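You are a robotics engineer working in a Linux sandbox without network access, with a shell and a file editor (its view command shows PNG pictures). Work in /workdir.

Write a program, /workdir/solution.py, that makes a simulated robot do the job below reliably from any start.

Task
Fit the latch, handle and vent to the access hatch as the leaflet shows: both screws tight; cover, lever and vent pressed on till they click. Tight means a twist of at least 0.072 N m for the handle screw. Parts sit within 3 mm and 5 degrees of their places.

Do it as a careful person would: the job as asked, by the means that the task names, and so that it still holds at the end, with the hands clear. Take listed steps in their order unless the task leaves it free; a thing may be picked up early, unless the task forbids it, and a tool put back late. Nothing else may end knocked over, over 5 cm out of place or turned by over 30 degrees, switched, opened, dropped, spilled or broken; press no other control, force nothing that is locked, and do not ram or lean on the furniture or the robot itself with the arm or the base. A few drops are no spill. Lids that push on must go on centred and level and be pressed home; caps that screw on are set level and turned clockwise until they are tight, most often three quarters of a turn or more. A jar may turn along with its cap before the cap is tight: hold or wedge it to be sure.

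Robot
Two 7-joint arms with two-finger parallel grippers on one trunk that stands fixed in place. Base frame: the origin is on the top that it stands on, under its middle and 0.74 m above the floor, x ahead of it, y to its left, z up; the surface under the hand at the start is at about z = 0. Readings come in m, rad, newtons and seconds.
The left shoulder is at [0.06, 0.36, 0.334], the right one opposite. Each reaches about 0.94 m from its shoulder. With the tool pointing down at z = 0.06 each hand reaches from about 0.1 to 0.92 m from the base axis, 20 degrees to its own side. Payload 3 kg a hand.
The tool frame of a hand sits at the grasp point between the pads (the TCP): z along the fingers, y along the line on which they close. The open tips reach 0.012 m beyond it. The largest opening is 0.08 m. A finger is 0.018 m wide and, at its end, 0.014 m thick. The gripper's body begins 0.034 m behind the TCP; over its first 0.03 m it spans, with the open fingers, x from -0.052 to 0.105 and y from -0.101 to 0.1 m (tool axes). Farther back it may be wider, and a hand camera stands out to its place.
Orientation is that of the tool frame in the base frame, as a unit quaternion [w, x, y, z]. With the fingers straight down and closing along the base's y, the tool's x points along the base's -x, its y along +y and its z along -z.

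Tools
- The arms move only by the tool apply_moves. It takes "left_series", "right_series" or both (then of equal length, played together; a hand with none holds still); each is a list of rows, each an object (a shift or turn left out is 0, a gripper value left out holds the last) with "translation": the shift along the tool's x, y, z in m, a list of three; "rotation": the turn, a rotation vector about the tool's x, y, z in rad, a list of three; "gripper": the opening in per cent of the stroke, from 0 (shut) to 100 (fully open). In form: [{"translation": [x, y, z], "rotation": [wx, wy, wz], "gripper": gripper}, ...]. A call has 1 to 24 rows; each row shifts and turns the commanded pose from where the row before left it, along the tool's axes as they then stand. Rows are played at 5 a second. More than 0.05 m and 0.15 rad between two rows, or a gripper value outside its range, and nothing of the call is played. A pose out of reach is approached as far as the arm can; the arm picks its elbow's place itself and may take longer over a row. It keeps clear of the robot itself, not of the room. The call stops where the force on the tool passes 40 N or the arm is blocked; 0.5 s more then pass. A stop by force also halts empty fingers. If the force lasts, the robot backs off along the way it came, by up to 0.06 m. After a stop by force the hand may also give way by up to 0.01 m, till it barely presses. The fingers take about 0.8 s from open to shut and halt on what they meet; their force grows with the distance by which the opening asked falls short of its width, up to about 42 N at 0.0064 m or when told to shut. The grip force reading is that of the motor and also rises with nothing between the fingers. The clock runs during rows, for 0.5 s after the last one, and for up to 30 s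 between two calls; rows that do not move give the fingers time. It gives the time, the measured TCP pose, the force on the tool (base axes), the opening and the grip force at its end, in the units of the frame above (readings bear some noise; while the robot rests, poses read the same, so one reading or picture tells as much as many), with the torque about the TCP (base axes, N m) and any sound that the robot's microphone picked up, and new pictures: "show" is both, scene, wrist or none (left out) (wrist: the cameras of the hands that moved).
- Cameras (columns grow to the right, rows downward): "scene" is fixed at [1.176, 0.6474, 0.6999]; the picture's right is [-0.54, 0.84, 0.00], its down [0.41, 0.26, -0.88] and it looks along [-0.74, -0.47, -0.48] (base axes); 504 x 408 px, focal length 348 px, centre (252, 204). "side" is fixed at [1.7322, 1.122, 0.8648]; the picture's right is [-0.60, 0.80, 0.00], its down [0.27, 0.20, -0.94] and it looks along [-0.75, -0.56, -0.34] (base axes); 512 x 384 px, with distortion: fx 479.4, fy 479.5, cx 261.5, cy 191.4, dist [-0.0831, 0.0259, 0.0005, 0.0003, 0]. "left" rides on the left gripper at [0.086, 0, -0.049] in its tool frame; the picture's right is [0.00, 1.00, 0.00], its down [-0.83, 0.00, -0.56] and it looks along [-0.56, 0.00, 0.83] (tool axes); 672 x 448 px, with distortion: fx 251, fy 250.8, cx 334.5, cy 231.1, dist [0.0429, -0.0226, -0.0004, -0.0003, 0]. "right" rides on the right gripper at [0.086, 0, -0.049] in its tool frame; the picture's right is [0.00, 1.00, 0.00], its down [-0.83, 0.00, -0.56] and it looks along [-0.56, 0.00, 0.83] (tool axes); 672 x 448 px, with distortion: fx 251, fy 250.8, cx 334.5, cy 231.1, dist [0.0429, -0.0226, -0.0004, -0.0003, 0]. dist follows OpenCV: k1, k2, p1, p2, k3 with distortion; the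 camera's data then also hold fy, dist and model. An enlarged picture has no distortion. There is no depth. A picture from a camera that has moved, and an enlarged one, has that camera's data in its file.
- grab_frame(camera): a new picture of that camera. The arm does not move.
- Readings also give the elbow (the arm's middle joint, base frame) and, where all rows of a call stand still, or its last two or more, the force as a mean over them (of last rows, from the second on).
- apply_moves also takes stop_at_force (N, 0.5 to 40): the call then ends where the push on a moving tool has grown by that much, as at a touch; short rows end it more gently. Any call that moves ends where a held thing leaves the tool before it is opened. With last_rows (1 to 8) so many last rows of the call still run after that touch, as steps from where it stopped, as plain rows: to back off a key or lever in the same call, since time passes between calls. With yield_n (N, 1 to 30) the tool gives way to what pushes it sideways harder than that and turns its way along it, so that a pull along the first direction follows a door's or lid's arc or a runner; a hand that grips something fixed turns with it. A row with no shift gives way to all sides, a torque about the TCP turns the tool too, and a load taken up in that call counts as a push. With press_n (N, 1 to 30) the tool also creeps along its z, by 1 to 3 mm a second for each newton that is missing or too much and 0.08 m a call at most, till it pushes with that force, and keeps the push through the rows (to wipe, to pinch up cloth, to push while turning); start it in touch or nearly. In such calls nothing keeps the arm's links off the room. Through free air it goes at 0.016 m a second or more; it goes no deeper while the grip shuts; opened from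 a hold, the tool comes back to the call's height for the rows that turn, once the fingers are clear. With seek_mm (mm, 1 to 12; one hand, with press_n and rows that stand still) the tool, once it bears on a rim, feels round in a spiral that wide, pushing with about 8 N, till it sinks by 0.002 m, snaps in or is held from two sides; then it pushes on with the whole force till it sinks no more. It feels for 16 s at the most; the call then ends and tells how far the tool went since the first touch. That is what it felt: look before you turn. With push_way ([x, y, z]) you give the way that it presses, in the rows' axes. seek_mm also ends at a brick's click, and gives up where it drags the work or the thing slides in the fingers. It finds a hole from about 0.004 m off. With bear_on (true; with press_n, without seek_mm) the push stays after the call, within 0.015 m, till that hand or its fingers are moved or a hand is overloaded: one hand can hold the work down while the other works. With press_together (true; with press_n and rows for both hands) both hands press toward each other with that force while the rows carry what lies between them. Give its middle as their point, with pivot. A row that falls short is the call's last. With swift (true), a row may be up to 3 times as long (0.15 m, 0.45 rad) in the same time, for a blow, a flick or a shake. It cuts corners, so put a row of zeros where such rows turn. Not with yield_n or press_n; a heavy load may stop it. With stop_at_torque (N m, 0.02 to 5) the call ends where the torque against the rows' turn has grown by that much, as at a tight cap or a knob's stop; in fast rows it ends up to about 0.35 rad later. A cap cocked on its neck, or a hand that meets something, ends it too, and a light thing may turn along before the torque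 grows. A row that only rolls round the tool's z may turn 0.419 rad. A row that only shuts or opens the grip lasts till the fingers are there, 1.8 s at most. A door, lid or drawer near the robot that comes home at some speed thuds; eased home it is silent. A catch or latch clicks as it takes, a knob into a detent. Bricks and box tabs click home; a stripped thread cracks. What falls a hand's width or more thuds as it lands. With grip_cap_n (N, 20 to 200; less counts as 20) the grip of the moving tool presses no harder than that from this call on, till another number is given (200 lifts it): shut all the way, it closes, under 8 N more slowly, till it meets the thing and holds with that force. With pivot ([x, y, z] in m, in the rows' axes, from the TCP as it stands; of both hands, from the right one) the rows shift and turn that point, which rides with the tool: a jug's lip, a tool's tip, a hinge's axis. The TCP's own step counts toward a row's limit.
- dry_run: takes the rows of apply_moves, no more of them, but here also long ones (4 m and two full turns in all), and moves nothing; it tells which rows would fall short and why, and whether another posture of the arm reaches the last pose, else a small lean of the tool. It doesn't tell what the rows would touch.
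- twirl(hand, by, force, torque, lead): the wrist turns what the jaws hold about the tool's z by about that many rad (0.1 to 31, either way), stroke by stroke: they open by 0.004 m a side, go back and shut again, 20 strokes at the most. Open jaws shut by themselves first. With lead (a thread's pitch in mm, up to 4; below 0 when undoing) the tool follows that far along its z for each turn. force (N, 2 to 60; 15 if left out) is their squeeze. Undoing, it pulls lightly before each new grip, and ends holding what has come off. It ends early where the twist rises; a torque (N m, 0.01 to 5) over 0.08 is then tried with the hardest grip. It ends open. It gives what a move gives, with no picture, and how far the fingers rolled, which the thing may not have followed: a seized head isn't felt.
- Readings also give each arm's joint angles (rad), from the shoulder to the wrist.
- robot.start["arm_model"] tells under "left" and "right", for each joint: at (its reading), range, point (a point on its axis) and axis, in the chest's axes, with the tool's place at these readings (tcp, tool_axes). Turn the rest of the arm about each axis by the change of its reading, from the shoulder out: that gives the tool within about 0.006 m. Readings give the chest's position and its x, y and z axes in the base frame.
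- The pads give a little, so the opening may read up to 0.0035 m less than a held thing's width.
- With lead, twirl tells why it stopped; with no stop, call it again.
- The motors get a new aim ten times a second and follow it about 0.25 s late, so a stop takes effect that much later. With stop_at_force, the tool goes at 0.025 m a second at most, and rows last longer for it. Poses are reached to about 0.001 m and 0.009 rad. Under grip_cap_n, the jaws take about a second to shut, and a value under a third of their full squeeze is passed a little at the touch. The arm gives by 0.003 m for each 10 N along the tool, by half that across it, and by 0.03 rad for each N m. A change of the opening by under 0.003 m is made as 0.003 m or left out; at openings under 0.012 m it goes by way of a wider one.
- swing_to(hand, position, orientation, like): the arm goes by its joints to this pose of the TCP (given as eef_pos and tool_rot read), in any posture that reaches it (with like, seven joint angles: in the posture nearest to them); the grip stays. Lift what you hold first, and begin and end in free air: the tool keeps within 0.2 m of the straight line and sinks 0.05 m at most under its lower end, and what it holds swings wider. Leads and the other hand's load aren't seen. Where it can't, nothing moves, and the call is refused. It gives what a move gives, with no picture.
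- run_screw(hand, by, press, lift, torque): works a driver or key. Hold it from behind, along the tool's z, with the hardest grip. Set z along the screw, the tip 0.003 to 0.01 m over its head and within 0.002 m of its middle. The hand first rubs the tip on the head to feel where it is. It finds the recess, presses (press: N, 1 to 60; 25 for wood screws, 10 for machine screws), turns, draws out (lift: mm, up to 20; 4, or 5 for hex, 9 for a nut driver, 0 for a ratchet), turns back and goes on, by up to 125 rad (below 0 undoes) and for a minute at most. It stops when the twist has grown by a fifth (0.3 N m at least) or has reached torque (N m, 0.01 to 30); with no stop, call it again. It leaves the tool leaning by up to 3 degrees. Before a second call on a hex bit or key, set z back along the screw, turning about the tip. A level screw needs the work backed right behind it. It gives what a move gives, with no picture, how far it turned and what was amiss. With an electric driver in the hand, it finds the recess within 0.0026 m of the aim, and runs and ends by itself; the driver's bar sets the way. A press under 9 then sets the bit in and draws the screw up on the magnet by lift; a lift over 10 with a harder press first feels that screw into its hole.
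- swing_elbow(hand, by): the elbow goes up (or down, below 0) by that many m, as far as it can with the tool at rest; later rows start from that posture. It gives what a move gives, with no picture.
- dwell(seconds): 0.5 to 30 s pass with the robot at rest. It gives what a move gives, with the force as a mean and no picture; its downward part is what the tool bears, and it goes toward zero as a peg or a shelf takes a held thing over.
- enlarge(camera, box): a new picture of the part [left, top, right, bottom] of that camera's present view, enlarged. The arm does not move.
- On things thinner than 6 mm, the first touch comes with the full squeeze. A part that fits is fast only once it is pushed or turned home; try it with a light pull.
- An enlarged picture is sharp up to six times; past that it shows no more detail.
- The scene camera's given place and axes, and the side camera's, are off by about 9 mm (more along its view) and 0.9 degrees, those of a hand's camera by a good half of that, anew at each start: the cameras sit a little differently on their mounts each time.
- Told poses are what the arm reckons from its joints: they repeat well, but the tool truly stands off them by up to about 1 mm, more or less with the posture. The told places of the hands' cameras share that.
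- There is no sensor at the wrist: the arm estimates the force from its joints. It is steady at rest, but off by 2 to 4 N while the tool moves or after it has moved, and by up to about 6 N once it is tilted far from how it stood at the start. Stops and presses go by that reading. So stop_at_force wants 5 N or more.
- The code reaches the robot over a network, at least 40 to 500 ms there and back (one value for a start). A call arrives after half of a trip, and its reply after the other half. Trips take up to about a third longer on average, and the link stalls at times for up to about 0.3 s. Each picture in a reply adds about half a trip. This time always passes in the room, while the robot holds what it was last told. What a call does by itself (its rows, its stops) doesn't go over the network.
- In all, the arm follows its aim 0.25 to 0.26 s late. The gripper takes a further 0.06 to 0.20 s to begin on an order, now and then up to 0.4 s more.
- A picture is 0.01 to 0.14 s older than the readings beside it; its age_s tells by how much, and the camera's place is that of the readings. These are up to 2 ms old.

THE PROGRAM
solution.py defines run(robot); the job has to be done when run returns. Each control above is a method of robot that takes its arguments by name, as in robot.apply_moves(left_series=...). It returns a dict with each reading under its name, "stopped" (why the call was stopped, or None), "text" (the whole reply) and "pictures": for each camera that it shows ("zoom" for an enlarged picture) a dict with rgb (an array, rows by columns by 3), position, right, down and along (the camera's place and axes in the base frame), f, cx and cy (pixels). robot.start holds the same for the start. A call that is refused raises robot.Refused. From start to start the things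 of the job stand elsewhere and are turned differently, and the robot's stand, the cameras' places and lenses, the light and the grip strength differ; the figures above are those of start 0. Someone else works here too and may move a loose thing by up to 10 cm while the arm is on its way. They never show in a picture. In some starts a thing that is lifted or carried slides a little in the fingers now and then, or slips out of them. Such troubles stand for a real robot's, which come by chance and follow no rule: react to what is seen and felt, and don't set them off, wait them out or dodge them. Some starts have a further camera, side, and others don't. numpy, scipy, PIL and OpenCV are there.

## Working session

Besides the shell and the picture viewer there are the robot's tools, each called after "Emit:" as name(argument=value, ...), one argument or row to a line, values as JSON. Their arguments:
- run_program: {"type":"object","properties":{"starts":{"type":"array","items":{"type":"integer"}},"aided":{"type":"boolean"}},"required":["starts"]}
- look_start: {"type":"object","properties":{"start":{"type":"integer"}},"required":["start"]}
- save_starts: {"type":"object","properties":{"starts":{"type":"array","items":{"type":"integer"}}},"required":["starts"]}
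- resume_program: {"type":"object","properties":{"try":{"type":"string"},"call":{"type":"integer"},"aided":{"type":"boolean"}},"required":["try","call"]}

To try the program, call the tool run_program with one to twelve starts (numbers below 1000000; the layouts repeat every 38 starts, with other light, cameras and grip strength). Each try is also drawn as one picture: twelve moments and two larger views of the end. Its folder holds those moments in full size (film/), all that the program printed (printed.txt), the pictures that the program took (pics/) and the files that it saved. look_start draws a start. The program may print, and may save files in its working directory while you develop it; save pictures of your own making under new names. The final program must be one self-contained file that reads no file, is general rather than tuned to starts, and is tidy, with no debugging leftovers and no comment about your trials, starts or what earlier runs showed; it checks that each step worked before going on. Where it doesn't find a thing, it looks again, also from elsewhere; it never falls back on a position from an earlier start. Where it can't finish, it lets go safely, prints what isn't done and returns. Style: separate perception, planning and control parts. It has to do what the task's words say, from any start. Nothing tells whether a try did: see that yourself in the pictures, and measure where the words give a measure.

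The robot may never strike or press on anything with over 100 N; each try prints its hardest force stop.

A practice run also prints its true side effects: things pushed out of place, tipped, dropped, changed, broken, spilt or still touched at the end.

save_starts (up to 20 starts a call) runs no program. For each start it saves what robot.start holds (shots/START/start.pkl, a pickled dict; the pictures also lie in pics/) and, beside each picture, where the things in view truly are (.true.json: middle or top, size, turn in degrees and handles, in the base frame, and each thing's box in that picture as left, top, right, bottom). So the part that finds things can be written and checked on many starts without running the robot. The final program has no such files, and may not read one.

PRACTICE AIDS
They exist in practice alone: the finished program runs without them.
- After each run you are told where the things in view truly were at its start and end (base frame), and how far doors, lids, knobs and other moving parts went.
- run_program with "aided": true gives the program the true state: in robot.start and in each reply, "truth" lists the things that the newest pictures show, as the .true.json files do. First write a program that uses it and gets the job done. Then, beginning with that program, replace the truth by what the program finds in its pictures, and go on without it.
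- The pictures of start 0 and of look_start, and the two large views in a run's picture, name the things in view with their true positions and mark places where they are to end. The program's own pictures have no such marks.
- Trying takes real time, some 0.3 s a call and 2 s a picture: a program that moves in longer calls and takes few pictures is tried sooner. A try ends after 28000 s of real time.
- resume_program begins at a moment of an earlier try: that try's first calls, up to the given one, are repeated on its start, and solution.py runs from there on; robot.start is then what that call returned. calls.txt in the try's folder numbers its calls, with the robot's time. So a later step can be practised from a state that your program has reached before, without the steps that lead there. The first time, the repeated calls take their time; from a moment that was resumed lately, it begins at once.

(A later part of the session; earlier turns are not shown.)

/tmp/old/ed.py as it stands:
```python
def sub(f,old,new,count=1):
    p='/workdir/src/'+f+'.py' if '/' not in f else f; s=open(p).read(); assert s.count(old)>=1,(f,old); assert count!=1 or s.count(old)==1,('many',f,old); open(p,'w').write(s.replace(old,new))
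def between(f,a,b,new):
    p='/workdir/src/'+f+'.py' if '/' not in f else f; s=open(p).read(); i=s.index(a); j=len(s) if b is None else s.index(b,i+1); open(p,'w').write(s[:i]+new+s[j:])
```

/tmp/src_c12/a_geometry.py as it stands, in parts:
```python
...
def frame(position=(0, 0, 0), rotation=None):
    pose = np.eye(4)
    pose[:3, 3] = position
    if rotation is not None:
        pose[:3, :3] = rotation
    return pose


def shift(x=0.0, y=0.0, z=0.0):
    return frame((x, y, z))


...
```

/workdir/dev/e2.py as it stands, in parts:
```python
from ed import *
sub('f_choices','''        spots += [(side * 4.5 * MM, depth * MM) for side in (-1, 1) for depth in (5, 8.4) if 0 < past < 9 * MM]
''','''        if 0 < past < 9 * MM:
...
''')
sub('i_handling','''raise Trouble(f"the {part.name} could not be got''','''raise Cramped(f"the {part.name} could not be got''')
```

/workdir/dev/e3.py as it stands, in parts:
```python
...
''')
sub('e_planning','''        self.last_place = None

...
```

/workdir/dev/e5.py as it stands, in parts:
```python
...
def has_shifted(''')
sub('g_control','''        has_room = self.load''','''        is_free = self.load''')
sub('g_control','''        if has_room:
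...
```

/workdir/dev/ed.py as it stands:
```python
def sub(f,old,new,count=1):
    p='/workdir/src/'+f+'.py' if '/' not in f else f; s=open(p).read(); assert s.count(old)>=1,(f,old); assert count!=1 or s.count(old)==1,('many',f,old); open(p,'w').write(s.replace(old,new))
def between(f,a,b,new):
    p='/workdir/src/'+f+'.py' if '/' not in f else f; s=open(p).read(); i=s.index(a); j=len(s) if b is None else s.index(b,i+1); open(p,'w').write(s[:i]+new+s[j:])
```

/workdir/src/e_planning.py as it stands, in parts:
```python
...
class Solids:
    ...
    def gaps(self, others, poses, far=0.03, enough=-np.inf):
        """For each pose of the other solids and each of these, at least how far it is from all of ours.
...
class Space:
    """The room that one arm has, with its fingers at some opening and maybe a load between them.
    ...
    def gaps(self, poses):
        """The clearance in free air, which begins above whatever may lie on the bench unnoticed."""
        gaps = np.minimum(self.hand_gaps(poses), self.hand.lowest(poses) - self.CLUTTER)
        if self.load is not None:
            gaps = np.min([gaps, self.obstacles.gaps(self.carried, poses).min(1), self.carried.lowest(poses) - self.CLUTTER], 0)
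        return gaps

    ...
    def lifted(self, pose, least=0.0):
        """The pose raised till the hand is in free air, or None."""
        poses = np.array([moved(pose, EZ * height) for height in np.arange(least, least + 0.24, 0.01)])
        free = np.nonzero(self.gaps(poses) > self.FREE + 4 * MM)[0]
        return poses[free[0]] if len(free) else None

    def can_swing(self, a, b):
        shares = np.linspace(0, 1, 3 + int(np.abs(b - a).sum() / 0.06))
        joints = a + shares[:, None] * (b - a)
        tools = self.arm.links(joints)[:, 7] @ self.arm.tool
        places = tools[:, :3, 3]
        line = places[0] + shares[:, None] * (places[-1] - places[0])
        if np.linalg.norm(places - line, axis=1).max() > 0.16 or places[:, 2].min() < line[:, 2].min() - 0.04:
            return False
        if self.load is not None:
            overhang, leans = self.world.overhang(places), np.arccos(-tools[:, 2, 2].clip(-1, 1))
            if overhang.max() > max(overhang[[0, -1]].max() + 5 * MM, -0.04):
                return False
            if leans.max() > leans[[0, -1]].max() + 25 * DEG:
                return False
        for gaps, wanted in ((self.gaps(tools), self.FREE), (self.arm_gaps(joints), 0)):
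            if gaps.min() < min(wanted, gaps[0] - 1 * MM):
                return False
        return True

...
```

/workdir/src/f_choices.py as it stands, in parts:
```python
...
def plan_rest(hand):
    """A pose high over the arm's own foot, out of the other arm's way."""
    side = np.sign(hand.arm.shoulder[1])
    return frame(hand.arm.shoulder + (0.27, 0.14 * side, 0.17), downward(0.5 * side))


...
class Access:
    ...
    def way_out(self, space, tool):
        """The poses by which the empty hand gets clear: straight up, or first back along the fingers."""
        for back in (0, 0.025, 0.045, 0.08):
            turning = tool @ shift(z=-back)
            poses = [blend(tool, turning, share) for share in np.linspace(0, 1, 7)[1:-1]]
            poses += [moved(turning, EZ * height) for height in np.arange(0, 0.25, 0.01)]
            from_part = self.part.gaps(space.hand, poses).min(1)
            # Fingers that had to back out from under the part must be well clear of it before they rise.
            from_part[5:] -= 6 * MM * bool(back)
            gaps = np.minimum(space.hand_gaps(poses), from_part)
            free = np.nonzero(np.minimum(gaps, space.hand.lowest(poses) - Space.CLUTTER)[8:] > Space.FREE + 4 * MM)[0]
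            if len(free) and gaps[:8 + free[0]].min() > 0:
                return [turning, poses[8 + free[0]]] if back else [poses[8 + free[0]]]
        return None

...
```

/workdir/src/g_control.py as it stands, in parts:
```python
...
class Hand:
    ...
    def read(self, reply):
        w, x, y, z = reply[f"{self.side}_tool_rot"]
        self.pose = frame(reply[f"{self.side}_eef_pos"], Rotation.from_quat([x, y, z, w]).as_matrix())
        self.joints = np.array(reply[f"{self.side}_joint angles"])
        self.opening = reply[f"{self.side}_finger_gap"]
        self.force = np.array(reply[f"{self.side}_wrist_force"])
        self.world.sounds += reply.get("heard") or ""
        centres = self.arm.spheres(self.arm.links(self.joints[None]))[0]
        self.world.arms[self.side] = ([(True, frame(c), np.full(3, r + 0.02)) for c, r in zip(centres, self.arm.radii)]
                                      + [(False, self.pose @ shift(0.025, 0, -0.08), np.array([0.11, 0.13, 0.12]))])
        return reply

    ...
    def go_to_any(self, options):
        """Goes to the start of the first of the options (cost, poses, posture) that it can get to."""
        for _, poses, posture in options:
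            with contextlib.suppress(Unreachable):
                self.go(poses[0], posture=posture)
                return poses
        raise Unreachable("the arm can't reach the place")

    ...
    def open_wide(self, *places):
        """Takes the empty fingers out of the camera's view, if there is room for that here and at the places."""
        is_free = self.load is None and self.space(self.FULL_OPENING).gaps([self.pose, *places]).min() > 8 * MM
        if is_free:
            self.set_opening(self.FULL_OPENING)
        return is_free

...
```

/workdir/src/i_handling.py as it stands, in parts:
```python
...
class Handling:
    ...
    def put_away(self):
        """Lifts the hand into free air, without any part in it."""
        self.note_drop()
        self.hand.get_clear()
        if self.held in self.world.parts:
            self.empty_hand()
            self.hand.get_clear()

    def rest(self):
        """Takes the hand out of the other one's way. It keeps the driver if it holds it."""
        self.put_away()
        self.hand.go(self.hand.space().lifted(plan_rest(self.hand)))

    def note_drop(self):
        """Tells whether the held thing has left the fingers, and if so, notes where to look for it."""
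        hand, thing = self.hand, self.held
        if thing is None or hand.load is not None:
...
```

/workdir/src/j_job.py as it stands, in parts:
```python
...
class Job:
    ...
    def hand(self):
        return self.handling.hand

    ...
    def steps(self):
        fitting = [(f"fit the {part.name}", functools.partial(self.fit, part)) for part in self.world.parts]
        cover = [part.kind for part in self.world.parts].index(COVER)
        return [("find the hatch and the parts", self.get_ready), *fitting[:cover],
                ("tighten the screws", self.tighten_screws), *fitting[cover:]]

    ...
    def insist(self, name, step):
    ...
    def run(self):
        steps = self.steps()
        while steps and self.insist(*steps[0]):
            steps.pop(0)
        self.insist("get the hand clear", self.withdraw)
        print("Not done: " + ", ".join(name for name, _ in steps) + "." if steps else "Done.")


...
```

View /workdir/pics/m.png

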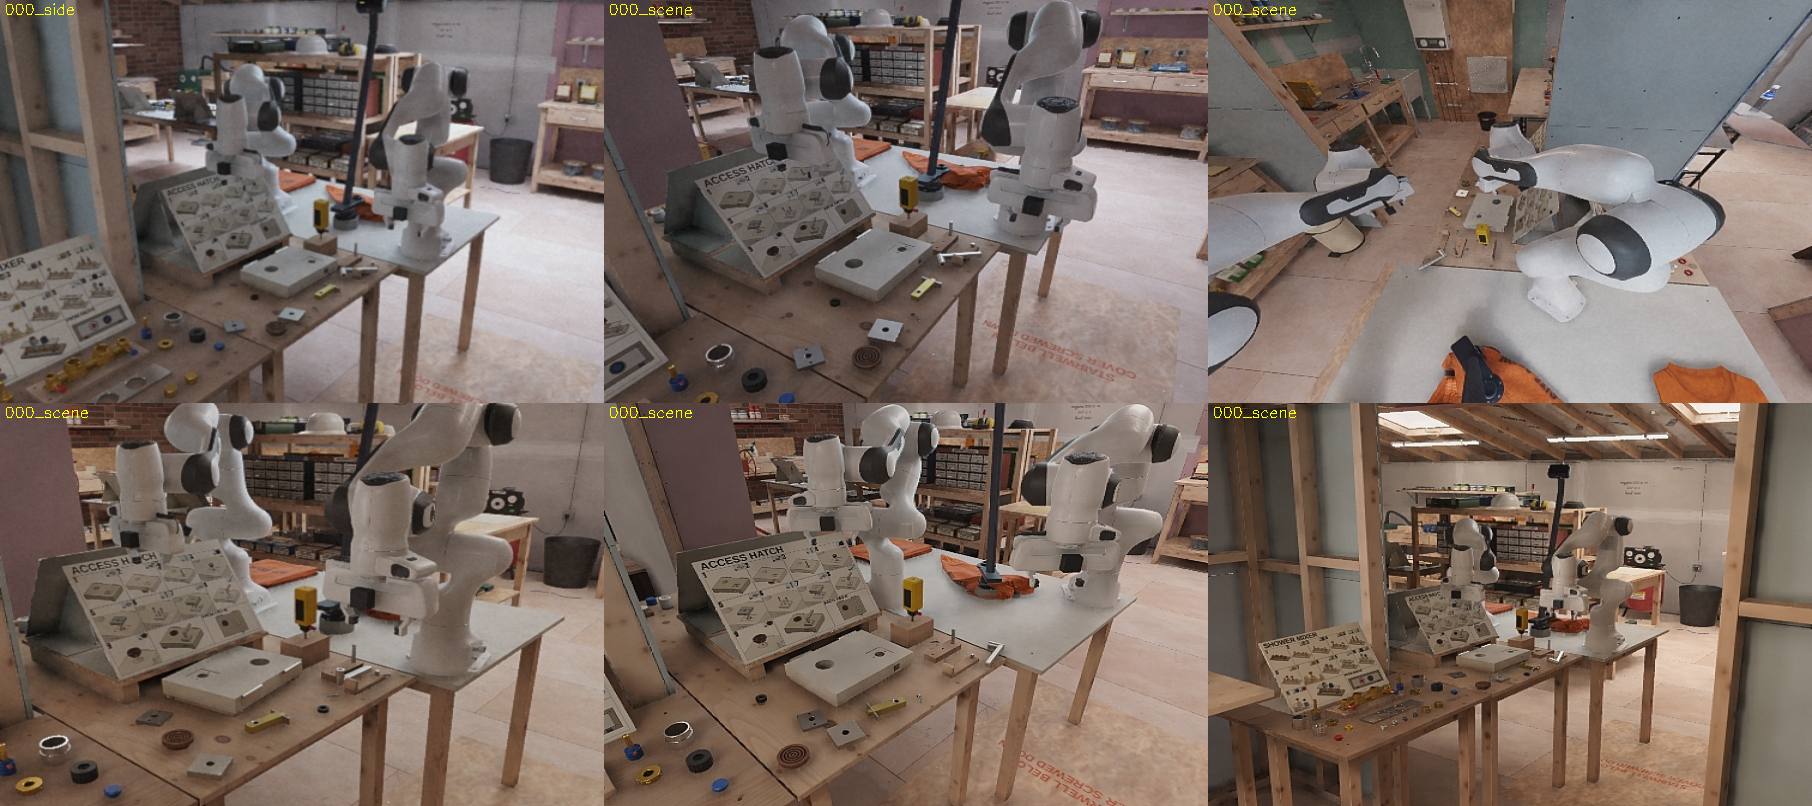

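```bash
cd /workdir; cp -r src /tmp/src_c15; grep -n "DRIVER" src/b_parts.py src/b_models.py | head; sed -n 1,60p src/b_parts.py | grep -n -A22 "^class Kind"; cd dev; cat > e1.py <<'E'
from ed import *
sub('g_control','''        self.world.arms[self.side] = ([(True, frame(c), np.full(3, r + 0.02)) for c, r in zip(centres, self.arm.radii)]
''','''        # Near the other arm's foot, the robot would swing its elbow away by itself.
        radii = self.arm.radii + np.where(self.arm.sphere_links <= 1, 0.055, 0.02)
        self.world.arms[self.side] = ([(True, frame(c), np.full(3, r)) for c, r in zip(centres, radii)]
''')
sub('g_control','''.gaps([self.pose, *places]).min() > 8 * MM''','''.gaps([self.pose, *places]).min() > Space.FREE''')
sub('e_planning','''            if gaps.min() < min(wanted, gaps[0] - 1 * MM):''','''            if gaps.min() < min(wanted, gaps[0] - 1 * MM, max(gaps[-1] - 1 * MM, wanted / 2)):''')
sub('f_choices','''        for back in (0, 0.025, 0.045, 0.08):
            turning = tool @ shift(z=-back)
''','''        play = np.clip(self.part.gaps(space.hand, [tool]).min() - 1 * MM, 0, 2 * MM)
        for back in (0, 0.025, 0.045, 0.08):
            turning = tool @ shift(z=-back)
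''')
sub('f_choices','''            from_part[5:] -= 6 * MM * bool(back)
''','''            from_part[5:] -= 6 * MM if back else play
''')
sub('i_handling','''        self.put_away()
        self.hand.go(self.hand.space().lifted(plan_rest(self.hand)))
''','''        self.put_away()
        space = self.hand.space()
        pose = space.lifted(plan_rest(self.hand))
        postures, costs = space.postures(pose)
        self.hand.go(pose, posture=postures[np.argmin(costs + np.abs(postures[:, 2]))])
''')
sub('i_handling','''"""Takes the hand out of the other one's way. It keeps the driver if it holds it."""''','''"""Takes the arm out of the other one's way, with the elbow up. It keeps the driver if it holds it."""''')
E
python3 e1.py; cat t25.py | head -80
```

```text
src/b_parts.py:119:DRIVER = Kind("driver", driver_shape(), [((0, 0, 192), EY, 41.8, 9)])
src/b_parts.py:163:    shape.edges = np.vstack([shape.edges, DRIVER.shape.edges, page.edges])
src/b_parts.py:164:    shape.solids += DRIVER.shape.solids + page.solids
src/b_parts.py:174:DRIVER_IN_HOLDER = shift(z=6 * MM)
3:class Kind:
4-    """A sort of part: its shape, its symmetries, where it can be pinched and how it can lie.
5-
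6-    A pinch is a point, the line along which the fingers close, the width there, and how far
7-    the tips have to reach past the point for a safe hold (below zero they may stay short of it).
8-    A round part is the same after any turn about its z axis.
9-    """
10-
11-    def __init__(self, name, shape, pinches=(), turns=1, is_round=False, ups=(EZ,), others=()):
12-        self.name, self.shape, self.is_round = name, shape.finish(), is_round
13-        self.pinches = [(np.array(point) * MM, unit(axis), width * MM, past * MM) for point, axis, width, past in pinches]
14-        self.turns, turns = turns, 24 if is_round else turns
15-        self.symmetries = [other @ turn(EZ, 2 * math.pi * i / turns) for other in (np.eye(4), *others)
16-                           for i in range(turns)]
17-        self.corners = shape.corners()
18-        self.middle = (self.corners.min(0) + self.corners.max(0)) / 2
19-        self.radius = np.linalg.norm(self.corners - self.middle, axis=1).max()
20-        self.ups = [unit(up) for up in ups]
21-
22-    def lying(self, up, x, y, yaw, level=0.0):
23-        """The pose in which the part rests on a level top with that side up and its middle over x, y."""
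24-        rotation = rotations(EZ, yaw) @ axes_from(up, EY if abs(up[1]) < 0.9 else EZ).T
25-        middle = rotation @ self.middle
from data import *
# kinematic rehearsal of the whole job
def bx(w,p): return (apply(inverse(w.bench),p)*1000).round()[:2].astype(int).tolist()
lean=lambda r:'%.0f'%(np.arccos(min(1,-r.tool[2,2]))/DEG)
class Sim:
    def __init__(s,n): s.w,s.L,s.T=full_world(n); s.log=[]; s.w.is_surveyed=True
    def fix(s):
        for p in s.w.parts[4:6]: p.pose=resting_like(s.w,SCREW,p.pose)[0]
    def take(s,part,r):
        s.L.load=(part.kind,r.held); s.L.opening=part.kind and grasps_of(part.kind).widths[r.grasp]-.001; part.pose=None
    def leave(s,part,r): part.pose=r.tool@r.held; s.L.load=None; s.L.opening=.08
    def park(s,part,keep_out,depth):
        places=list(parking_places(s.w,part,keep_out)); r=plan_fetch(s.L,part,lambda:places)
        if not r: s.log.append(f'[no park {part.name} {len(places)}]'); return False
        s.take(part,r); r=plan_putting(s.L,part,places)[0]; s.leave(part,r); s.log.append(f'park {part.name} {bx(s.w,part.middle)}'); return True
    def move_hatch(s,wishes):
        for path,way,keep in itertools.islice(plan_hatch_move(s.L,wishes),6):
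            if all(s.park(p,keep,1) for p in way):
                d=inverse(s.w.bench)@path[-1]; d0=inverse(s.w.bench)@path[0]; s.log.append(f'HATCH {((d-d0)[:2,3]*1000).round()} {wrap(yaw_of(d)-yaw_of(d0))/DEG:.0f}'); s.w.move_hatch(path[-1]); return True
        s.log.append('[no hatch move]'); return False
    def make_way(s,part,seat):
        w=s.w; s.log.append('way:'+part.name); loose=[p for p in w.loose() if p is not part]
        if not best_transfer(seat): accesses,things=[seat_accesses(s.L,part,loose)[0][1]],loose
        else: accesses,things=sources(s.L,part,[w.hatch,*w.riders(),*loose]),[w.hatch,*loose]
        sw=[swept_by(r,part.kind) for r in some_reaches(accesses)]; bl=[blockers_of(x,things) for x in sw]
        for x,b in sorted(zip(sw,bl),key=lambda o:len(o[1])+2*(w.hatch in o[1]))[:3]:
            if w.hatch in b and len(b)==1: return s.move_hatch([x for x,b in zip(sw,bl) if b==[w.hatch]])
            if b and all(s.park(p,x,1) for p in b if p is not w.hatch): return True
        s.log.append(f'[no way {len(sw)}]'); return False
    def swap(s):
        set_hand(s.L,plan_rest(s.L)); s.L=s.L.other; s.log.append('**SWAP '+s.L.side)
    def run(s):
        main=s.L; s.dp=s.w.driver.pose
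        for part in s.w.parts:
            if s.L is not main: s.swap()
            if part.kind is COVER: s.w.driver.pose=s.dp
            for cramps in range(4):
                if cramps==2: s.swap(); s.w.driver.pose=s.dp
                if cramps%2: s.w.driver.pose=None; s.log.append('**LIFT')
                if s.one(part): break
            else: return False
    def one(s,part):
            w,L=s.w,s.L
            for attempt in range(7):
                if not leaves_seats_free(w,w.hatch.pose[None]).all() and not s.move_hatch([]): return False
                seat=Choice(seat_accesses(L,part)); places=functools.cache(lambda:rank_stopovers(L,part,seat)); r=best_transfer(seat) and plan_fetch(L,part,places,seat)
                if not r:
                    if not s.make_way(part,seat): s.log.append('FAIL '+part.name); return False
                    continue
                s.take(part,r); r2=plan_delivery(L,part); r2=r2 and (0,r2)
                if r2 and (difference(r2[1].tool@r2[1].held,seated_like(w,part,r2[1].tool@r2[1].held))[1]>.7 or part.kind is LEVER and not holds_neck(inverse(r2[1].held))):
                    s.leave(part,r2[1]); s.log.append(f'<{lean(r)}/{lean(r2[1])}>'); continue
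                if r2:
                    s.leave(part,r2[1]); part.pose=w.hatch.pose@part.seat.home; part.fitted=True
                    if part.kind in(SCREW,LEVER) or int(lean(r))>20 or r.cost>4: s.log.append(f'{part.name[:3]}:{lean(r)}/{lean(r2[1])}'+(' c%.0f'%r.cost if r.cost>4 else ''))
                    if part.kind is SCREW: part.pose=release_pose(w,part)
                    if part.name=='second screw':
                        for p in w.parts[4:6]: p.pose=w.hatch.pose@p.seat.home
                        d=w.driver; tr=best_transfer(Access(L,DRIVER,s.dp,20*MM,[d],-0.08*EZ,wanted=grasps_of(DRIVER).poses[:,2,2]<-0.999))
                        if not tr: s.log.append('FAIL driver')
                    if part.kind in Job.PRESSED:
                        hh,op=Job.PRESSED[part.kind]; top=part.pose@shift(z=hh+.012); sp=L.space(op,[part]); T=[frame(place_of(top),downward(yaw_of(top)+y)) for y in np.arange(12)*30*DEG]
                        o=cheapest(sp,L.joints,[(0,[moved(t,EZ*.05),t]) for t,g in zip(T,sp.hand_gaps([moved(t,EZ*.003) for t in T])) if g>.5*MM],3)
                        if len(o)<3: s.log.append(f'PRESS {part.name} {len(o)}')
                    return True
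                r2=plan_putting(L,part,places())
                if not r2: s.log.append('FAIL stop '+part.name); return False
                s.leave(part,r2[0]); s.log.append(f'({part.name[:3]}:{lean(r)}/{lean(r2[0])})')
            s.log.append('FAIL loop '+part.name); return False
def save(n,S): pickle.dump([(t.pose,t.fitted) for t in S.w.things],open(f'/tmp/state{n}.pkl','wb'))
def state(n):
    S=Sim(n)
    for t,(p,f) in zip(S.w.things,pickle.load(open(f'/tmp/state{n}.pkl','rb'))): t.pose,t.fitted=p,f
    return S.w,S.L,S.T
if __name__=='__main__':
  for n in [int(a) for a in sys.argv[1:]]:
    t0=time.time(); S=Sim(n); S.fix(); r=S.run(); print(n,*S.log,'%.0fs'%(time.time()-t0),flush=True)
    if r is False: save(n,S)
```

```bash
cd /workdir/dev; cat > e1.py <<'E'
from ed import *
sub('i_handling','''        self.hand.go(pose, posture=postures[np.argmin(costs + np.abs(postures[:, 2]))])
''','''        self.hand.go_to_any((0, [pose], postures[i]) for i in np.argsort(costs + np.abs(postures[:, 2]))[::8])
''')
sub('j_job','''        self.insist("get the hand clear", self.withdraw)
''','''        if not self.insist("put everything down", self.withdraw):
            steps.append(("put everything down", self.withdraw))
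''')
E
python3 e1.py; export OMP_NUM_THREADS=1; (python3 t25.py 3 15 20 22 25 26 27 28 30 > o1 2>&1 &); timeout 570 python3 t25.py 21 32 33 34 35 36 37 31 13 > o2 2>&1; cat o1 o2 | cut -c1-330
```

```text
3 park latch [520, 15] HATCH [ 45. 120.] 15 spi:45/45 c11 way:first screw HATCH [  0. -30.] 0 (fir:1/1) fir:46/38 way:second screw [no way 1] FAIL second screw **LIFT (sec:14/14) sec:46/38 (lev:37/52) <30/60> lev:0/0 72s
15 park latch [520, 45] HATCH [-30.  90.] 30 spi:22/22 c5 ros:44/45 (fir:22/22) fir:46/37 way:second screw [no way 17] FAIL second screw **LIFT way:second screw [no way 17] FAIL second screw **SWAP right (sec:22/22) (sec:1/1) sec:46/37 c6 **SWAP left (lev:1/0) <45/45> lev:0/0 85s
20 park latch [520, 75] park first screw [535, 225] HATCH [ 0. 90.] 0 spi:23/22 c6 ros:31/30 (fir:0/0) fir:46/38 (sec:0/0) sec:46/38 way:lever [no way 17] FAIL lever **LIFT (lev:25/23) <45/45> lev:0/0 41s
22 spi:23/23 c6 way:first screw [no way 2] FAIL first screw **LIFT (fir:16/16) fir:46/38 (sec:7/7) sec:46/38 way:lever [no way 0] FAIL lever **LIFT (lev:7/7) <38/52> lev:7/7 49s
25 spi:23/23 c5 (fir:29/29) fir:46/38 (sec:29/29) sec:46/38 (lev:22/7) <30/60> lev:0/0 35s
26 spi:22/23 c5 (fir:14/14) fir:46/38 way:second screw HATCH [45. -0.] 0 (sec:37/37) sec:46/38 <24/45> lev:7/8 33s
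27 spi:22/23 c5 (fir:0/0) fir:46/38 (sec:16/16) sec:46/38 lev:2/7 32s
21 spi:45/45 c11 (fir:1/1) fir:46/38 (sec:1/1) sec:46/38 (lev:15/15) <45/45> lev:0/0 47s
32 spi:22/23 c5 ros:23/23 (fir:14/14) fir:46/38 (sec:1/1) sec:46/38 (lev:10/7) <45/45> lev:0/0 39s
33 spi:23/23 c5 (fir:0/0) fir:46/38 (sec:31/31) sec:46/37 (lev:24/22) <45/45> lev:0/0 36s
34 spi:22/23 c5 (fir:1/1) fir:46/38 (sec:1/1) sec:46/38 (lev:22/23) <45/45> lev:0/0 37s
35 spi:23/23 c5 ros:30/30 (fir:8/7) fir:46/38 (sec:22/22) sec:46/38 (lev:8/7) <45/45> lev:0/0 39s
36 spi:15/15 c5 (fir:7/7) fir:46/38 way:second screw HATCH [30. -0.] 0 (sec:16/16) sec:46/38 lev:7/8 ven:22/22 28s
37 spi:22/23 c7 way:cassette park lever [235, 210] HATCH [-30.   0.] 0 (cas:38/38) (fir:38/38) fir:46/38 (sec:23/23) sec:46/38 <45/45> lev:0/0 75s
31 spi:22/23 c5 (fir:1/1) fir:46/38 (sec:2/2) sec:46/38 way:lever [no way 0] FAIL lever **LIFT (lev:7/8) <30/60> lev:0/0 42s
13 spi:15/15 c5 way:first screw HATCH [30. -0.] 0 (fir:22/22) fir:46/37 (sec:31/31) sec:46/37 <28/60> lev:0/0 31s
```

```bash
cd /workdir/dev; sleep 20; tail -2 o1 | cut -c1-300; pgrep -fa t25; cat ../solution.py; cat exp.py; grep -n "0.055" ../src/g_control.py; grep -n "go_to_any((0" ../src/i_handling.py
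```

```text
28 spi:22/23 c5 (fir:1/1) fir:46/38 way:second screw HATCH [45.  0.] 0 (sec:22/22) sec:46/38 <14/60> lev:0/0 37s
30 spi:23/22 c5 (fir:1/1) fir:46/37 (sec:14/14) sec:46/37 <38/53> lev:0/0 36s
import sys
sys.path.insert(0,'/workdir/dev')
exec(open('/workdir/dev/exp.py').read())
from rig import *
def run(robot): go(robot)
29:        radii = self.arm.radii + np.where(self.arm.sphere_links <= 1, 0.055, 0.02)
104:        self.hand.go_to_any((0, [pose], postures[i]) for i in np.argsort(costs + np.abs(postures[:, 2]))[::8])
```

Emit:
run_program(
  starts=[216,217,218,220,222,223,224,225],
)

```text
start 216: the program ran to its end; ended at 1178 s after 682 calls; force stops 0; side effects: none; picture: runs/037_start216/film.png
truly, at the start (base frame, m): access hatch middle [0.549, 0.111, 0.029], turned -179.0 degrees; tubular latch middle [0.474, 0.32, 0.009], turned -146.0 degrees; square spindle middle [0.261, 0.212, 0.04], turned 180.0 degrees; spring cassette middle [0.816, 0.333, 0.005], turned -106.0 degrees; inner rose plate middle [0.736, 0.166, 0.005], turned 89.0 degrees; handle screw middle [0.577, 0.299, 0.003], turned 67.0 degrees; handle screw middle [0.375, 0.125, 0.003], turned 91.0 degrees; rose cover middle [0.653, 0.276, 0.008], turned 172.0 degrees; lever handle middle [0.283, 0.252, 0.012], turned -95.0 degrees; round vent middle [0.779, 0.261, 0.011], turned -169.0 degrees; access hatch leaflet middle [0.528, -0.114, 0.203], turned 180.0 degrees; heating manifold leaflet middle [0.522, -0.331, 0.203], turned 0.0 degrees; electric cross screwdriver middle [0.293, 0.091, 0.159], turned 180.0 degrees; way bar (green end pushed in: it drives in; red: o middle [0.293, 0.096, 0.108], slid to 0.005 (shut -0.005, open 0.005); electric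 cross screwdriver shaft middle [0.293, 0.09, 0.055], turned to -0.0 degrees (shut 0.0, open 360.0)
truly, at the end (base frame, m): access hatch middle [0.59, 0.109, 0.029], turned -179.0 degrees; tubular latch middle [0.526, 0.178, 0.031], turned -178.0 degrees; square spindle middle [0.526, 0.151, 0.054], turned -177.0 degrees; spring cassette middle [0.526, 0.151, 0.045], turned -135.0 degrees; inner rose plate middle [0.527, 0.149, 0.056], turned -178.0 degrees; rose cover middle [0.527, 0.15, 0.062], turned -178.0 degrees; lever handle middle [0.529, 0.099, 0.091], turned -177.0 degrees; round vent middle [0.652, 0.093, 0.053], turned 163.0 degrees; electric cross screwdriver middle [0.294, 0.09, 0.159], turned -180.0 degrees; way bar (green end pushed in: it drives in; red: o middle [0.294, 0.095, 0.109], slid to 0.005 (shut -0.005, open 0.005); electric cross screwdriver shaft middle [0.293, 0.09, 0.055], turned to -4641.5 degrees (shut 0.0, open 360.0); access hatch leaflet middle [0.528, -0.114, 0.203], turned 180.0 degrees
truly, parts that move: way bar (green end pushed in: it drives in; red: o slides from -5 (shut) to 5 (open) mm: 5 at the start, 5 to 5 on the way, 5 at the end; electric cross screwdriver shaft turns from 0 (shut) to 360 (open) degrees: -0 at the start, -4641.5 to -0 on the way, -4641.5 at the end
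T fit the cassette: the fingers missed the cassette.
T fit the rose plate: the plate slipped out of the fingers.
T fit the lever: the fingers met something on their way to the lever.
T fit the lever: the fingers met something on their way to the lever.
END real 1839 calls 669 t 1177.8

start 217: the program ran to its end; ended at 1535 s after 784 calls; force stops 0; side effects: none; picture: runs/037_start217/film.png
truly, at the start (base frame, m): access hatch middle [0.549, 0.124, 0.029], turned 180.0 degrees; tubular latch middle [0.595, 0.292, 0.009], turned 137.0 degrees; square spindle middle [0.261, 0.212, 0.04], turned 180.0 degrees; spring cassette middle [0.833, 0.213, 0.005], turned -80.0 degrees; inner rose plate middle [0.783, 0.024, 0.005], turned -171.0 degrees; handle screw middle [0.427, 0.275, 0.003], turned -165.0 degrees; rose cover middle [0.744, 0.185, 0.008], turned -51.0 degrees; lever handle middle [0.346, 0.233, 0.015], turned 0.0 degrees; round vent middle [0.771, 0.294, 0.011], turned -84.0 degrees; access hatch leaflet middle [0.519, -0.114, 0.203], turned 179.0 degrees; heating manifold leaflet middle [0.522, -0.331, 0.203], turned 0.0 degrees; electric cross screwdriver middle [0.293, 0.091, 0.159], turned 180.0 degrees
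truly, at the end (base frame, m): access hatch middle [0.549, 0.124, 0.029], turned 180.0 degrees; tubular latch middle [0.487, 0.192, 0.031], turned -180.0 degrees; square spindle middle [0.486, 0.166, 0.054], turned -180.0 degrees; spring cassette middle [0.487, 0.166, 0.045], turned -72.0 degrees; inner rose plate middle [0.487, 0.166, 0.057], turned -180.0 degrees; handle screw middle [0.354, -0.005, 0.003], turned -47.0 degrees; rose cover middle [0.744, 0.185, 0.008], turned -51.0 degrees; lever handle middle [0.346, 0.233, 0.015], turned 0.0 degrees; round vent middle [0.771, 0.294, 0.011], turned -84.0 degrees; electric cross screwdriver middle [0.294, 0.09, 0.159], turned 180.0 degrees; way bar (green end pushed in: it drives in; red: o middle [0.294, 0.095, 0.109], slid to 0.005 (shut -0.005, open 0.005); electric cross screwdriver shaft middle [0.293, 0.09, 0.055], turned to -0.0 degrees (shut 0.0, open 360.0); access hatch leaflet middle [0.519, -0.114, 0.203], turned 179.0 degrees
truly, parts that move: way bar (green end pushed in: it drives in; red: o slides from -5 (shut) to 5 (open) mm: 5 at the start, 5 to 5 on the way, 5 at the end; electric cross screwdriver shaft turns from 0 (shut) to 360 (open) degrees: -0 at the start, -0 to -0 on the way, -0 at the end
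T fit the latch: the latch slipped out of the fingers.
T fit the latch: the latch slipped out of the fingers.
T fit the cassette: the cassette is 0.8 mm beside its seat, 6.5 mm out of it and 14 degr
T fit the cassette: the cassette is 1.0 mm beside its seat, 7.2 mm out of it and 12 degr
T fit the rose plate: the plate slipped out of the fingers.
T fit the second screw: the arm did not get to where it was sent.
T fit the second screw: the arm did not get to where it was sent.
T fit the second screw: the second screw does not sit in the fingers as it should.
T fit the second screw: the screw slipped out of the fingers.
T fit the second screw: the hand can't get at the second screw.
T fit the second screw: the hand can't get at the second screw.
T fit the second screw: the hand can't get at the second screw.
T fit the second screw: the hand can't get at the second screw.
T fit the second screw: the hand can't get at the second screw.
T fit the second screw: the hand can't get at the second screw.
GAVE UP fit the second screw
END real 2027 calls 773 t 1534.5

start 218: the program ran to its end; ended at 1312 s after 653 calls; force stops 0; side effects: none; picture: runs/037_start218/film.png
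truly, at the start (base frame, m): access hatch middle [0.553, 0.118, 0.029], turned 177.0 degrees; tubular latch middle [0.562, 0.275, 0.009], turned -90.0 degrees; square spindle middle [0.261, 0.212, 0.04], turned 180.0 degrees; spring cassette middle [0.448, 0.258, 0.005], turned 103.0 degrees; inner rose plate middle [0.773, 0.133, 0.005], turned 25.0 degrees; handle screw middle [0.436, 0.302, 0.003], turned 174.0 degrees; handle screw middle [0.381, 0.088, 0.003], turned -68.0 degrees; rose cover middle [0.654, 0.281, 0.008], turned 174.0 degrees; lever handle middle [0.21, 0.296, 0.011], turned 135.0 degrees; round vent middle [0.772, 0.296, 0.011], turned 11.0 degrees; access hatch leaflet middle [0.528, -0.114, 0.203], turned 180.0 degrees; heating manifold leaflet middle [0.522, -0.331, 0.203], turned 0.0 degrees; electric cross screwdriver middle [0.293, 0.091, 0.159], turned 180.0 degrees; trim sleeve middle [0.93, 0.07, 0.021], turned -180.0 degrees
truly, at the end (base frame, m): access hatch middle [0.594, 0.117, 0.029], turned 177.0 degrees; tubular latch middle [0.536, 0.188, 0.031], turned 177.0 degrees; square spindle middle [0.534, 0.162, 0.054], turned 177.0 degrees; spring cassette middle [0.534, 0.162, 0.045], turned 88.0 degrees; inner rose plate middle [0.534, 0.163, 0.056], turned -3.0 degrees; rose cover middle [0.534, 0.162, 0.062], turned 177.0 degrees; lever handle middle [0.531, 0.111, 0.091], turned 177.0 degrees; round vent middle [0.655, 0.096, 0.053], turned -6.0 degrees; access hatch leaflet middle [0.528, -0.114, 0.203], turned 180.0 degrees; trim sleeve middle [0.93, 0.07, 0.021], turned -180.0 degrees; flow knob middle [0.93, 0.16, 0.013], turned 180.0 degrees; knob insert middle [0.93, 0.24, 0.008], turned -180.0 degrees; electric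 cross screwdriver middle [0.291, 0.09, 0.159], turned 180.0 degrees; diverter cartridge middle [1.005, 0.051, 0.034], turned -180.0 degrees; retaining nut middle [1.005, 0.125, 0.007], turned -180.0 degrees; heating manifold leaflet middle [0.522, -0.331, 0.203], turned 0.0 degrees
truly, parts that move: way bar (green end pushed in: it drives in; red: o slides from -5 (shut) to 5 (open) mm: 5 at the start, 5 to 5 on the way, 5 at the end; electric cross screwdriver shaft turns from 0 (shut) to 360 (open) degrees: -0 at the start, -4636.7 to -0 on the way, -4636.7 at the end
T fit the second screw: the second screw was not found.
END real 1832 calls 649 t 1311.3

start 220: the program ran to its end; ended at 1011 s after 522 calls; force stops 0; side effects: none; picture: runs/037_start220/film.png
truly, at the start (base frame, m): access hatch middle [0.508, 0.081, 0.029], turned 176.0 degrees; tubular latch middle [0.538, 0.291, 0.009], turned 12.0 degrees; square spindle middle [0.261, 0.212, 0.04], turned 180.0 degrees; spring cassette middle [0.808, 0.17, 0.005], turned -13.0 degrees; inner rose plate middle [0.753, 0.065, 0.005], turned 39.0 degrees; handle screw middle [0.446, 0.289, 0.003], turned 176.0 degrees; handle screw middle [0.242, 0.331, 0.003], turned 16.0 degrees; rose cover middle [0.724, 0.2, 0.008], turned -66.0 degrees; lever handle middle [0.319, 0.293, 0.021], turned 149.0 degrees; round vent middle [0.755, 0.308, 0.011], turned -44.0 degrees; access hatch leaflet middle [0.528, -0.117, 0.203], turned 179.0 degrees; electric cross screwdriver middle [0.293, 0.091, 0.159], turned 180.0 degrees; heating manifold leaflet middle [0.522, -0.331, 0.203], turned 0.0 degrees; electric cross screwdriver shaft middle [0.293, 0.09, 0.055], turned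 to -0.0 degrees (shut 0.0, open 360.0)
truly, at the end (base frame, m): access hatch middle [0.508, 0.081, 0.029], turned 176.0 degrees; tubular latch middle [0.452, 0.154, 0.031], turned 176.0 degrees; square spindle middle [0.449, 0.127, 0.054], turned 176.0 degrees; spring cassette middle [0.449, 0.128, 0.045], turned -35.0 degrees; inner rose plate middle [0.45, 0.128, 0.056], turned -4.0 degrees; rose cover middle [0.449, 0.128, 0.062], turned -95.0 degrees; lever handle middle [0.445, 0.077, 0.091], turned 175.0 degrees; round vent middle [0.568, 0.058, 0.053], turned -48.0 degrees; access hatch leaflet middle [0.528, -0.117, 0.203], turned 179.0 degrees; electric cross screwdriver middle [0.29, 0.092, 0.159], turned 180.0 degrees; trim sleeve middle [0.93, 0.07, 0.021], turned 180.0 degrees; flow knob middle [0.93, 0.16, 0.013], turned 180.0 degrees; heating manifold leaflet middle [0.522, -0.331, 0.203], turned 0.0 degrees; knob insert middle [0.93, 0.24, 0.008], turned 180.0 degrees
truly, parts that move: electric cross screwdriver shaft turns from 0 (shut) to 360 (open) degrees: -0 at the start, -4746.6 to -0 on the way, -4746.6 at the end; way bar (green end pushed in: it drives in; red: o slides from -5 (shut) to 5 (open) mm: 5 at the start, 5 to 5 on the way, 5 at the end
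T fit the latch: the fingers missed the latch.
T tighten the screws: the second screw did not get tight.
END real 1538 calls 517 t 1010.6

start 222: the program ran to its end; ended at 996 s after 603 calls; force stops 0; side effects: none; picture: runs/037_start222/film.png
truly, at the start (base frame, m): access hatch middle [0.528, 0.11, 0.029], turned -180.0 degrees; tubular latch middle [0.51, 0.281, 0.009], turned -161.0 degrees; spring cassette middle [0.796, 0.213, 0.005], turned 176.0 degrees; inner rose plate middle [0.738, 0.09, 0.005], turned -111.0 degrees; handle screw middle [0.39, 0.341, 0.003], turned 81.0 degrees; rose cover middle [0.625, 0.272, 0.008], turned -162.0 degrees; lever handle middle [0.375, 0.271, 0.016], turned -18.0 degrees; round vent middle [0.722, 0.26, 0.011], turned 16.0 degrees; access hatch leaflet middle [0.527, -0.115, 0.203], turned 179.0 degrees; electric cross screwdriver middle [0.293, 0.091, 0.159], turned 180.0 degrees; heating manifold leaflet middle [0.522, -0.331, 0.203], turned 0.0 degrees; way bar (green end pushed in: it drives in; red: o middle [0.293, 0.096, 0.108], slid to 0.005 (shut -0.005, open 0.005); electric cross screwdriver shaft middle [0.293, 0.09, 0.055], turned to -0.0 degrees (shut 0.0, open 360.0); trim sleeve middle [0.93, 0.07, 0.021], turned -180.0 degrees
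truly, at the end (base frame, m): access hatch middle [0.528, 0.111, 0.029], turned 180.0 degrees; tubular latch middle [0.467, 0.18, 0.031], turned 180.0 degrees; square spindle middle [0.467, 0.154, 0.054], turned 180.0 degrees; spring cassette middle [0.467, 0.154, 0.045], turned 145.0 degrees; inner rose plate middle [0.466, 0.153, 0.056], turned 180.0 degrees; rose cover middle [0.466, 0.154, 0.062], turned -180.0 degrees; lever handle middle [0.466, 0.103, 0.091], turned 180.0 degrees; round vent middle [0.59, 0.093, 0.053], turned -2.0 degrees; access hatch leaflet middle [0.527, -0.115, 0.203], turned 179.0 degrees; electric cross screwdriver middle [0.295, 0.092, 0.159], turned 180.0 degrees; trim sleeve middle [0.93, 0.07, 0.021], turned -180.0 degrees; flow knob middle [0.93, 0.16, 0.013], turned 180.0 degrees; knob insert middle [0.93, 0.24, 0.008], turned -180.0 degrees; heating manifold leaflet middle [0.522, -0.331, 0.203], turned 0.0 degrees; diverter cartridge middle [1.005, 0.051, 0.034], turned -180.0 degrees; retaining nut middle [1.005, 0.125, 0.007], turned -180.0 degrees
truly, parts that move: way bar (green end pushed in: it drives in; red: o slides from -5 (shut) to 5 (open) mm: 5 at the start, 5 to 5 on the way, 5 at the end; electric cross screwdriver shaft turns from 0 (shut) to 360 (open) degrees: -0 at the start, -4598.5 to -0 on the way, -4598.5 at the end
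T fit the latch: the latch is 1.4 mm beside its seat, 1.7 mm out of it and 1 degrees ask
END real 1563 calls 599 t 995.9

start 223: the program ran to its end; ended at 1250 s after 654 calls; force stops 0; side effects: none; picture: runs/037_start223/film.png
truly, at the start (base frame, m): access hatch middle [0.545, 0.113, 0.029], turned 179.0 degrees; tubular latch middle [0.536, 0.274, 0.009], turned -92.0 degrees; square spindle middle [0.261, 0.212, 0.04], turned 180.0 degrees; spring cassette middle [0.546, 0.336, 0.005], turned -23.0 degrees; inner rose plate middle [0.765, 0.09, 0.005], turned 28.0 degrees; handle screw middle [0.622, 0.247, 0.003], turned -81.0 degrees; handle screw middle [0.433, 0.273, 0.003], turned -161.0 degrees; rose cover middle [0.798, 0.243, 0.008], turned -85.0 degrees; lever handle middle [0.219, 0.186, 0.01], turned 132.0 degrees; round vent middle [0.699, 0.278, 0.011], turned 62.0 degrees; access hatch leaflet middle [0.528, -0.114, 0.203], turned 180.0 degrees; electric cross screwdriver middle [0.293, 0.091, 0.159], turned 180.0 degrees; heating manifold leaflet middle [0.522, -0.331, 0.203], turned 0.0 degrees
truly, at the end (base frame, m): access hatch middle [0.546, 0.112, 0.029], turned 179.0 degrees; tubular latch middle [0.485, 0.182, 0.031], turned 178.0 degrees; square spindle middle [0.485, 0.156, 0.054], turned 179.0 degrees; spring cassette middle [0.485, 0.156, 0.045], turned -28.0 degrees; inner rose plate middle [0.484, 0.155, 0.056], turned -1.0 degrees; rose cover middle [0.484, 0.156, 0.062], turned -91.0 degrees; lever handle middle [0.483, 0.105, 0.091], turned 178.0 degrees; round vent middle [0.607, 0.093, 0.053], turned 57.0 degrees; access hatch leaflet middle [0.528, -0.114, 0.203], turned 180.0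 degrees; electric cross screwdriver middle [0.295, 0.089, 0.159], turned -180.0 degrees; trim sleeve middle [0.93, 0.07, 0.021], turned -180.0 degrees; flow knob middle [0.93, 0.16, 0.013], turned 180.0 degrees; knob insert middle [0.93, 0.24, 0.008], turned -180.0 degrees; diverter cartridge middle [1.005, 0.051, 0.034], turned -180.0 degrees; retaining nut middle [1.005, 0.125, 0.007], turned -180.0 degrees; heating manifold leaflet middle [0.522, -0.331, 0.203], turned 0.0 degrees
truly, parts that move: way bar (green end pushed in: it drives in; red: o slides from -5 (shut) to 5 (open) mm: 5 at the start, 5 to 5 on the way, 5 at the end; electric cross screwdriver shaft turns from 0 (shut) to 360 (open) degrees: -0 at the start, -4615 to -0 on the way, -4615 at the end
T fit the lever: the fingers met something on their way to the lever.
T fit the lever: the arm did not get to where it was sent.
T fit the lever: the arm can't reach the place.
END real 1835 calls 629 t 1249.5

start 224: the program ran to its end; ended at 1124 s after 625 calls; force stops 1, the hardest at 88 N; side effects: none; picture: runs/037_start224/film.png
truly, at the start (base frame, m): access hatch middle [0.544, 0.105, 0.029], turned 180.0 degrees; tubular latch middle [0.566, 0.263, 0.009], turned 106.0 degrees; square spindle middle [0.261, 0.212, 0.04], turned 180.0 degrees; spring cassette middle [0.772, 0.138, 0.005], turned 17.0 degrees; inner rose plate middle [0.763, 0.068, 0.005], turned -81.0 degrees; handle screw middle [0.492, 0.272, 0.003], turned 2.0 degrees; handle screw middle [0.45, 0.286, 0.003], turned -158.0 degrees; rose cover middle [0.67, 0.298, 0.008], turned 175.0 degrees; lever handle middle [0.2, 0.27, 0.01], turned -161.0 degrees; round vent middle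 [0.764, 0.303, 0.011], turned -34.0 degrees; access hatch leaflet middle [0.528, -0.114, 0.203], turned 180.0 degrees; electric cross screwdriver middle [0.293, 0.091, 0.159], turned 180.0 degrees; heating manifold leaflet middle [0.522, -0.331, 0.203], turned 0.0 degrees
truly, at the end (base frame, m): access hatch middle [0.536, 0.107, 0.029], turned 178.0 degrees; tubular latch middle [0.477, 0.179, 0.031], turned 178.0 degrees; square spindle middle [0.476, 0.153, 0.054], turned 179.0 degrees; spring cassette middle [0.476, 0.153, 0.045], turned -1.0 degrees; inner rose plate middle [0.476, 0.151, 0.056], turned -2.0 degrees; rose cover middle [0.475, 0.152, 0.062], turned 178.0 degrees; lever handle middle [0.472, 0.101, 0.091], turned 177.0 degrees; round vent middle [0.597, 0.088, 0.053], turned -50.0 degrees; access hatch leaflet middle [0.528, -0.114, 0.203], turned 180.0 degrees; electric cross screwdriver middle [0.291, 0.09, 0.159], turned -180.0 degrees; trim sleeve middle [0.93, 0.07, 0.021], turned 180.0 degrees; flow knob middle [0.93, 0.16, 0.013], turned 180.0 degrees; knob insert middle [0.93, 0.24, 0.008], turned 180.0 degrees; diverter cartridge middle [1.005, 0.051, 0.034], turned 180.0 degrees; heating manifold leaflet middle [0.522, -0.331, 0.203], turned 0.0 degrees; retaining nut middle [1.005, 0.125, 0.007], turned 180.0 degrees
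truly, parts that move: way bar (green end pushed in: it drives in; red: o slides from -5 (shut) to 5 (open) mm: 5 at the start, 5 to 5 on the way, 5 at the end; electric cross screwdriver shaft turns from 0 (shut) to 360 (open) degrees: -0 at the start, -4583.5 to -0 on the way, -4583.5 at the end
T fit the lever: the arm did not get to where it was sent.
END real 1707 calls 619 t 1123.3

start 225: the program ran to its end; ended at 1501 s after 874 calls; force stops 0; side effects: none; picture: runs/037_start225/film.png
truly, at the start (base frame, m): access hatch middle [0.517, 0.102, 0.029], turned -178.0 degrees; tubular latch middle [0.722, 0.203, 0.009], turned -24.0 degrees; square spindle middle [0.261, 0.212, 0.04], turned 180.0 degrees; spring cassette middle [0.796, 0.299, 0.005], turned -94.0 degrees; inner rose plate middle [0.836, 0.204, 0.005], turned 55.0 degrees; handle screw middle [0.598, 0.256, 0.003], turned 102.0 degrees; handle screw middle [0.393, 0.235, 0.003], turned 120.0 degrees; rose cover middle [0.669, 0.316, 0.008], turned 2.0 degrees; lever handle middle [0.296, 0.303, 0.01], turned 4.0 degrees; round vent middle [0.707, 0.043, 0.011], turned -60.0 degrees; access hatch leaflet middle [0.528, -0.114, 0.203], turned 180.0 degrees; electric cross screwdriver middle [0.293, 0.091, 0.159], turned 180.0 degrees; way bar (green end pushed in: it drives in; red: o middle [0.293, 0.096, 0.108], slid to 0.005 (shut -0.005, open 0.005); electric cross screwdriver shaft middle [0.293, 0.09, 0.055], turned to -0.0 degrees (shut 0.0, open 360.0); heating manifold leaflet middle [0.522, -0.331, 0.203], turned 0.0 degrees
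truly, at the end (base frame, m): access hatch middle [0.517, 0.102, 0.029], turned -178.0 degrees; tubular latch middle [0.454, 0.169, 0.031], turned -178.0 degrees; square spindle middle [0.455, 0.143, 0.054], turned 1.0 degrees; spring cassette middle [0.455, 0.143, 0.045], turned -149.0 degrees; inner rose plate middle [0.455, 0.142, 0.056], turned 2.0 degrees; rose cover middle [0.454, 0.142, 0.062], turned 1.0 degrees; lever handle middle [0.455, 0.091, 0.091], turned -179.0 degrees; round vent middle [0.58, 0.086, 0.053], turned -91.0 degrees; access hatch leaflet middle [0.528, -0.114, 0.203], turned 180.0 degrees; electric cross screwdriver middle [0.292, 0.092, 0.159], turned 180.0 degrees; trim sleeve middle [0.93, 0.07, 0.021], turned 180.0 degrees; flow knob middle [0.93, 0.16, 0.013], turned 180.0 degrees; knob insert middle [0.93, 0.24, 0.008], turned 180.0 degrees; heating manifold leaflet middle [0.522, -0.331, 0.203], turned 0.0 degrees; diverter cartridge middle [1.005, 0.051, 0.034], turned 180.0 degrees; retaining nut middle [1.005, 0.125, 0.007], turned 180.0 degrees
truly, parts that move: way bar (green end pushed in: it drives in; red: o slides from -5 (shut) to 5 (open) mm: 5 at the start, 5 to 5 on the way, 5 at the end; electric cross screwdriver shaft turns from 0 (shut) to 360 (open) degrees: -0 at the start, -4603.9 to -0 on the way, -4603.9 at the end
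T fit the second screw: the hand can't get at the second screw.
T fit the second screw: the hand can't get at the second screw.
T fit the second screw: the hand can't get at the second screw.
T fit the second screw: the hand can't get at the second screw.
T fit the second screw: the hand can't get at the second screw.
T fit the second screw: the hand can't get at the second screw.
T fit the second screw: the hand can't get at the second screw.
T fit the second screw: the hand can't get at the second screw.
T fit the vent: the vent slipped out of the fingers.
END real 2317 calls 871 t 1500.5
```

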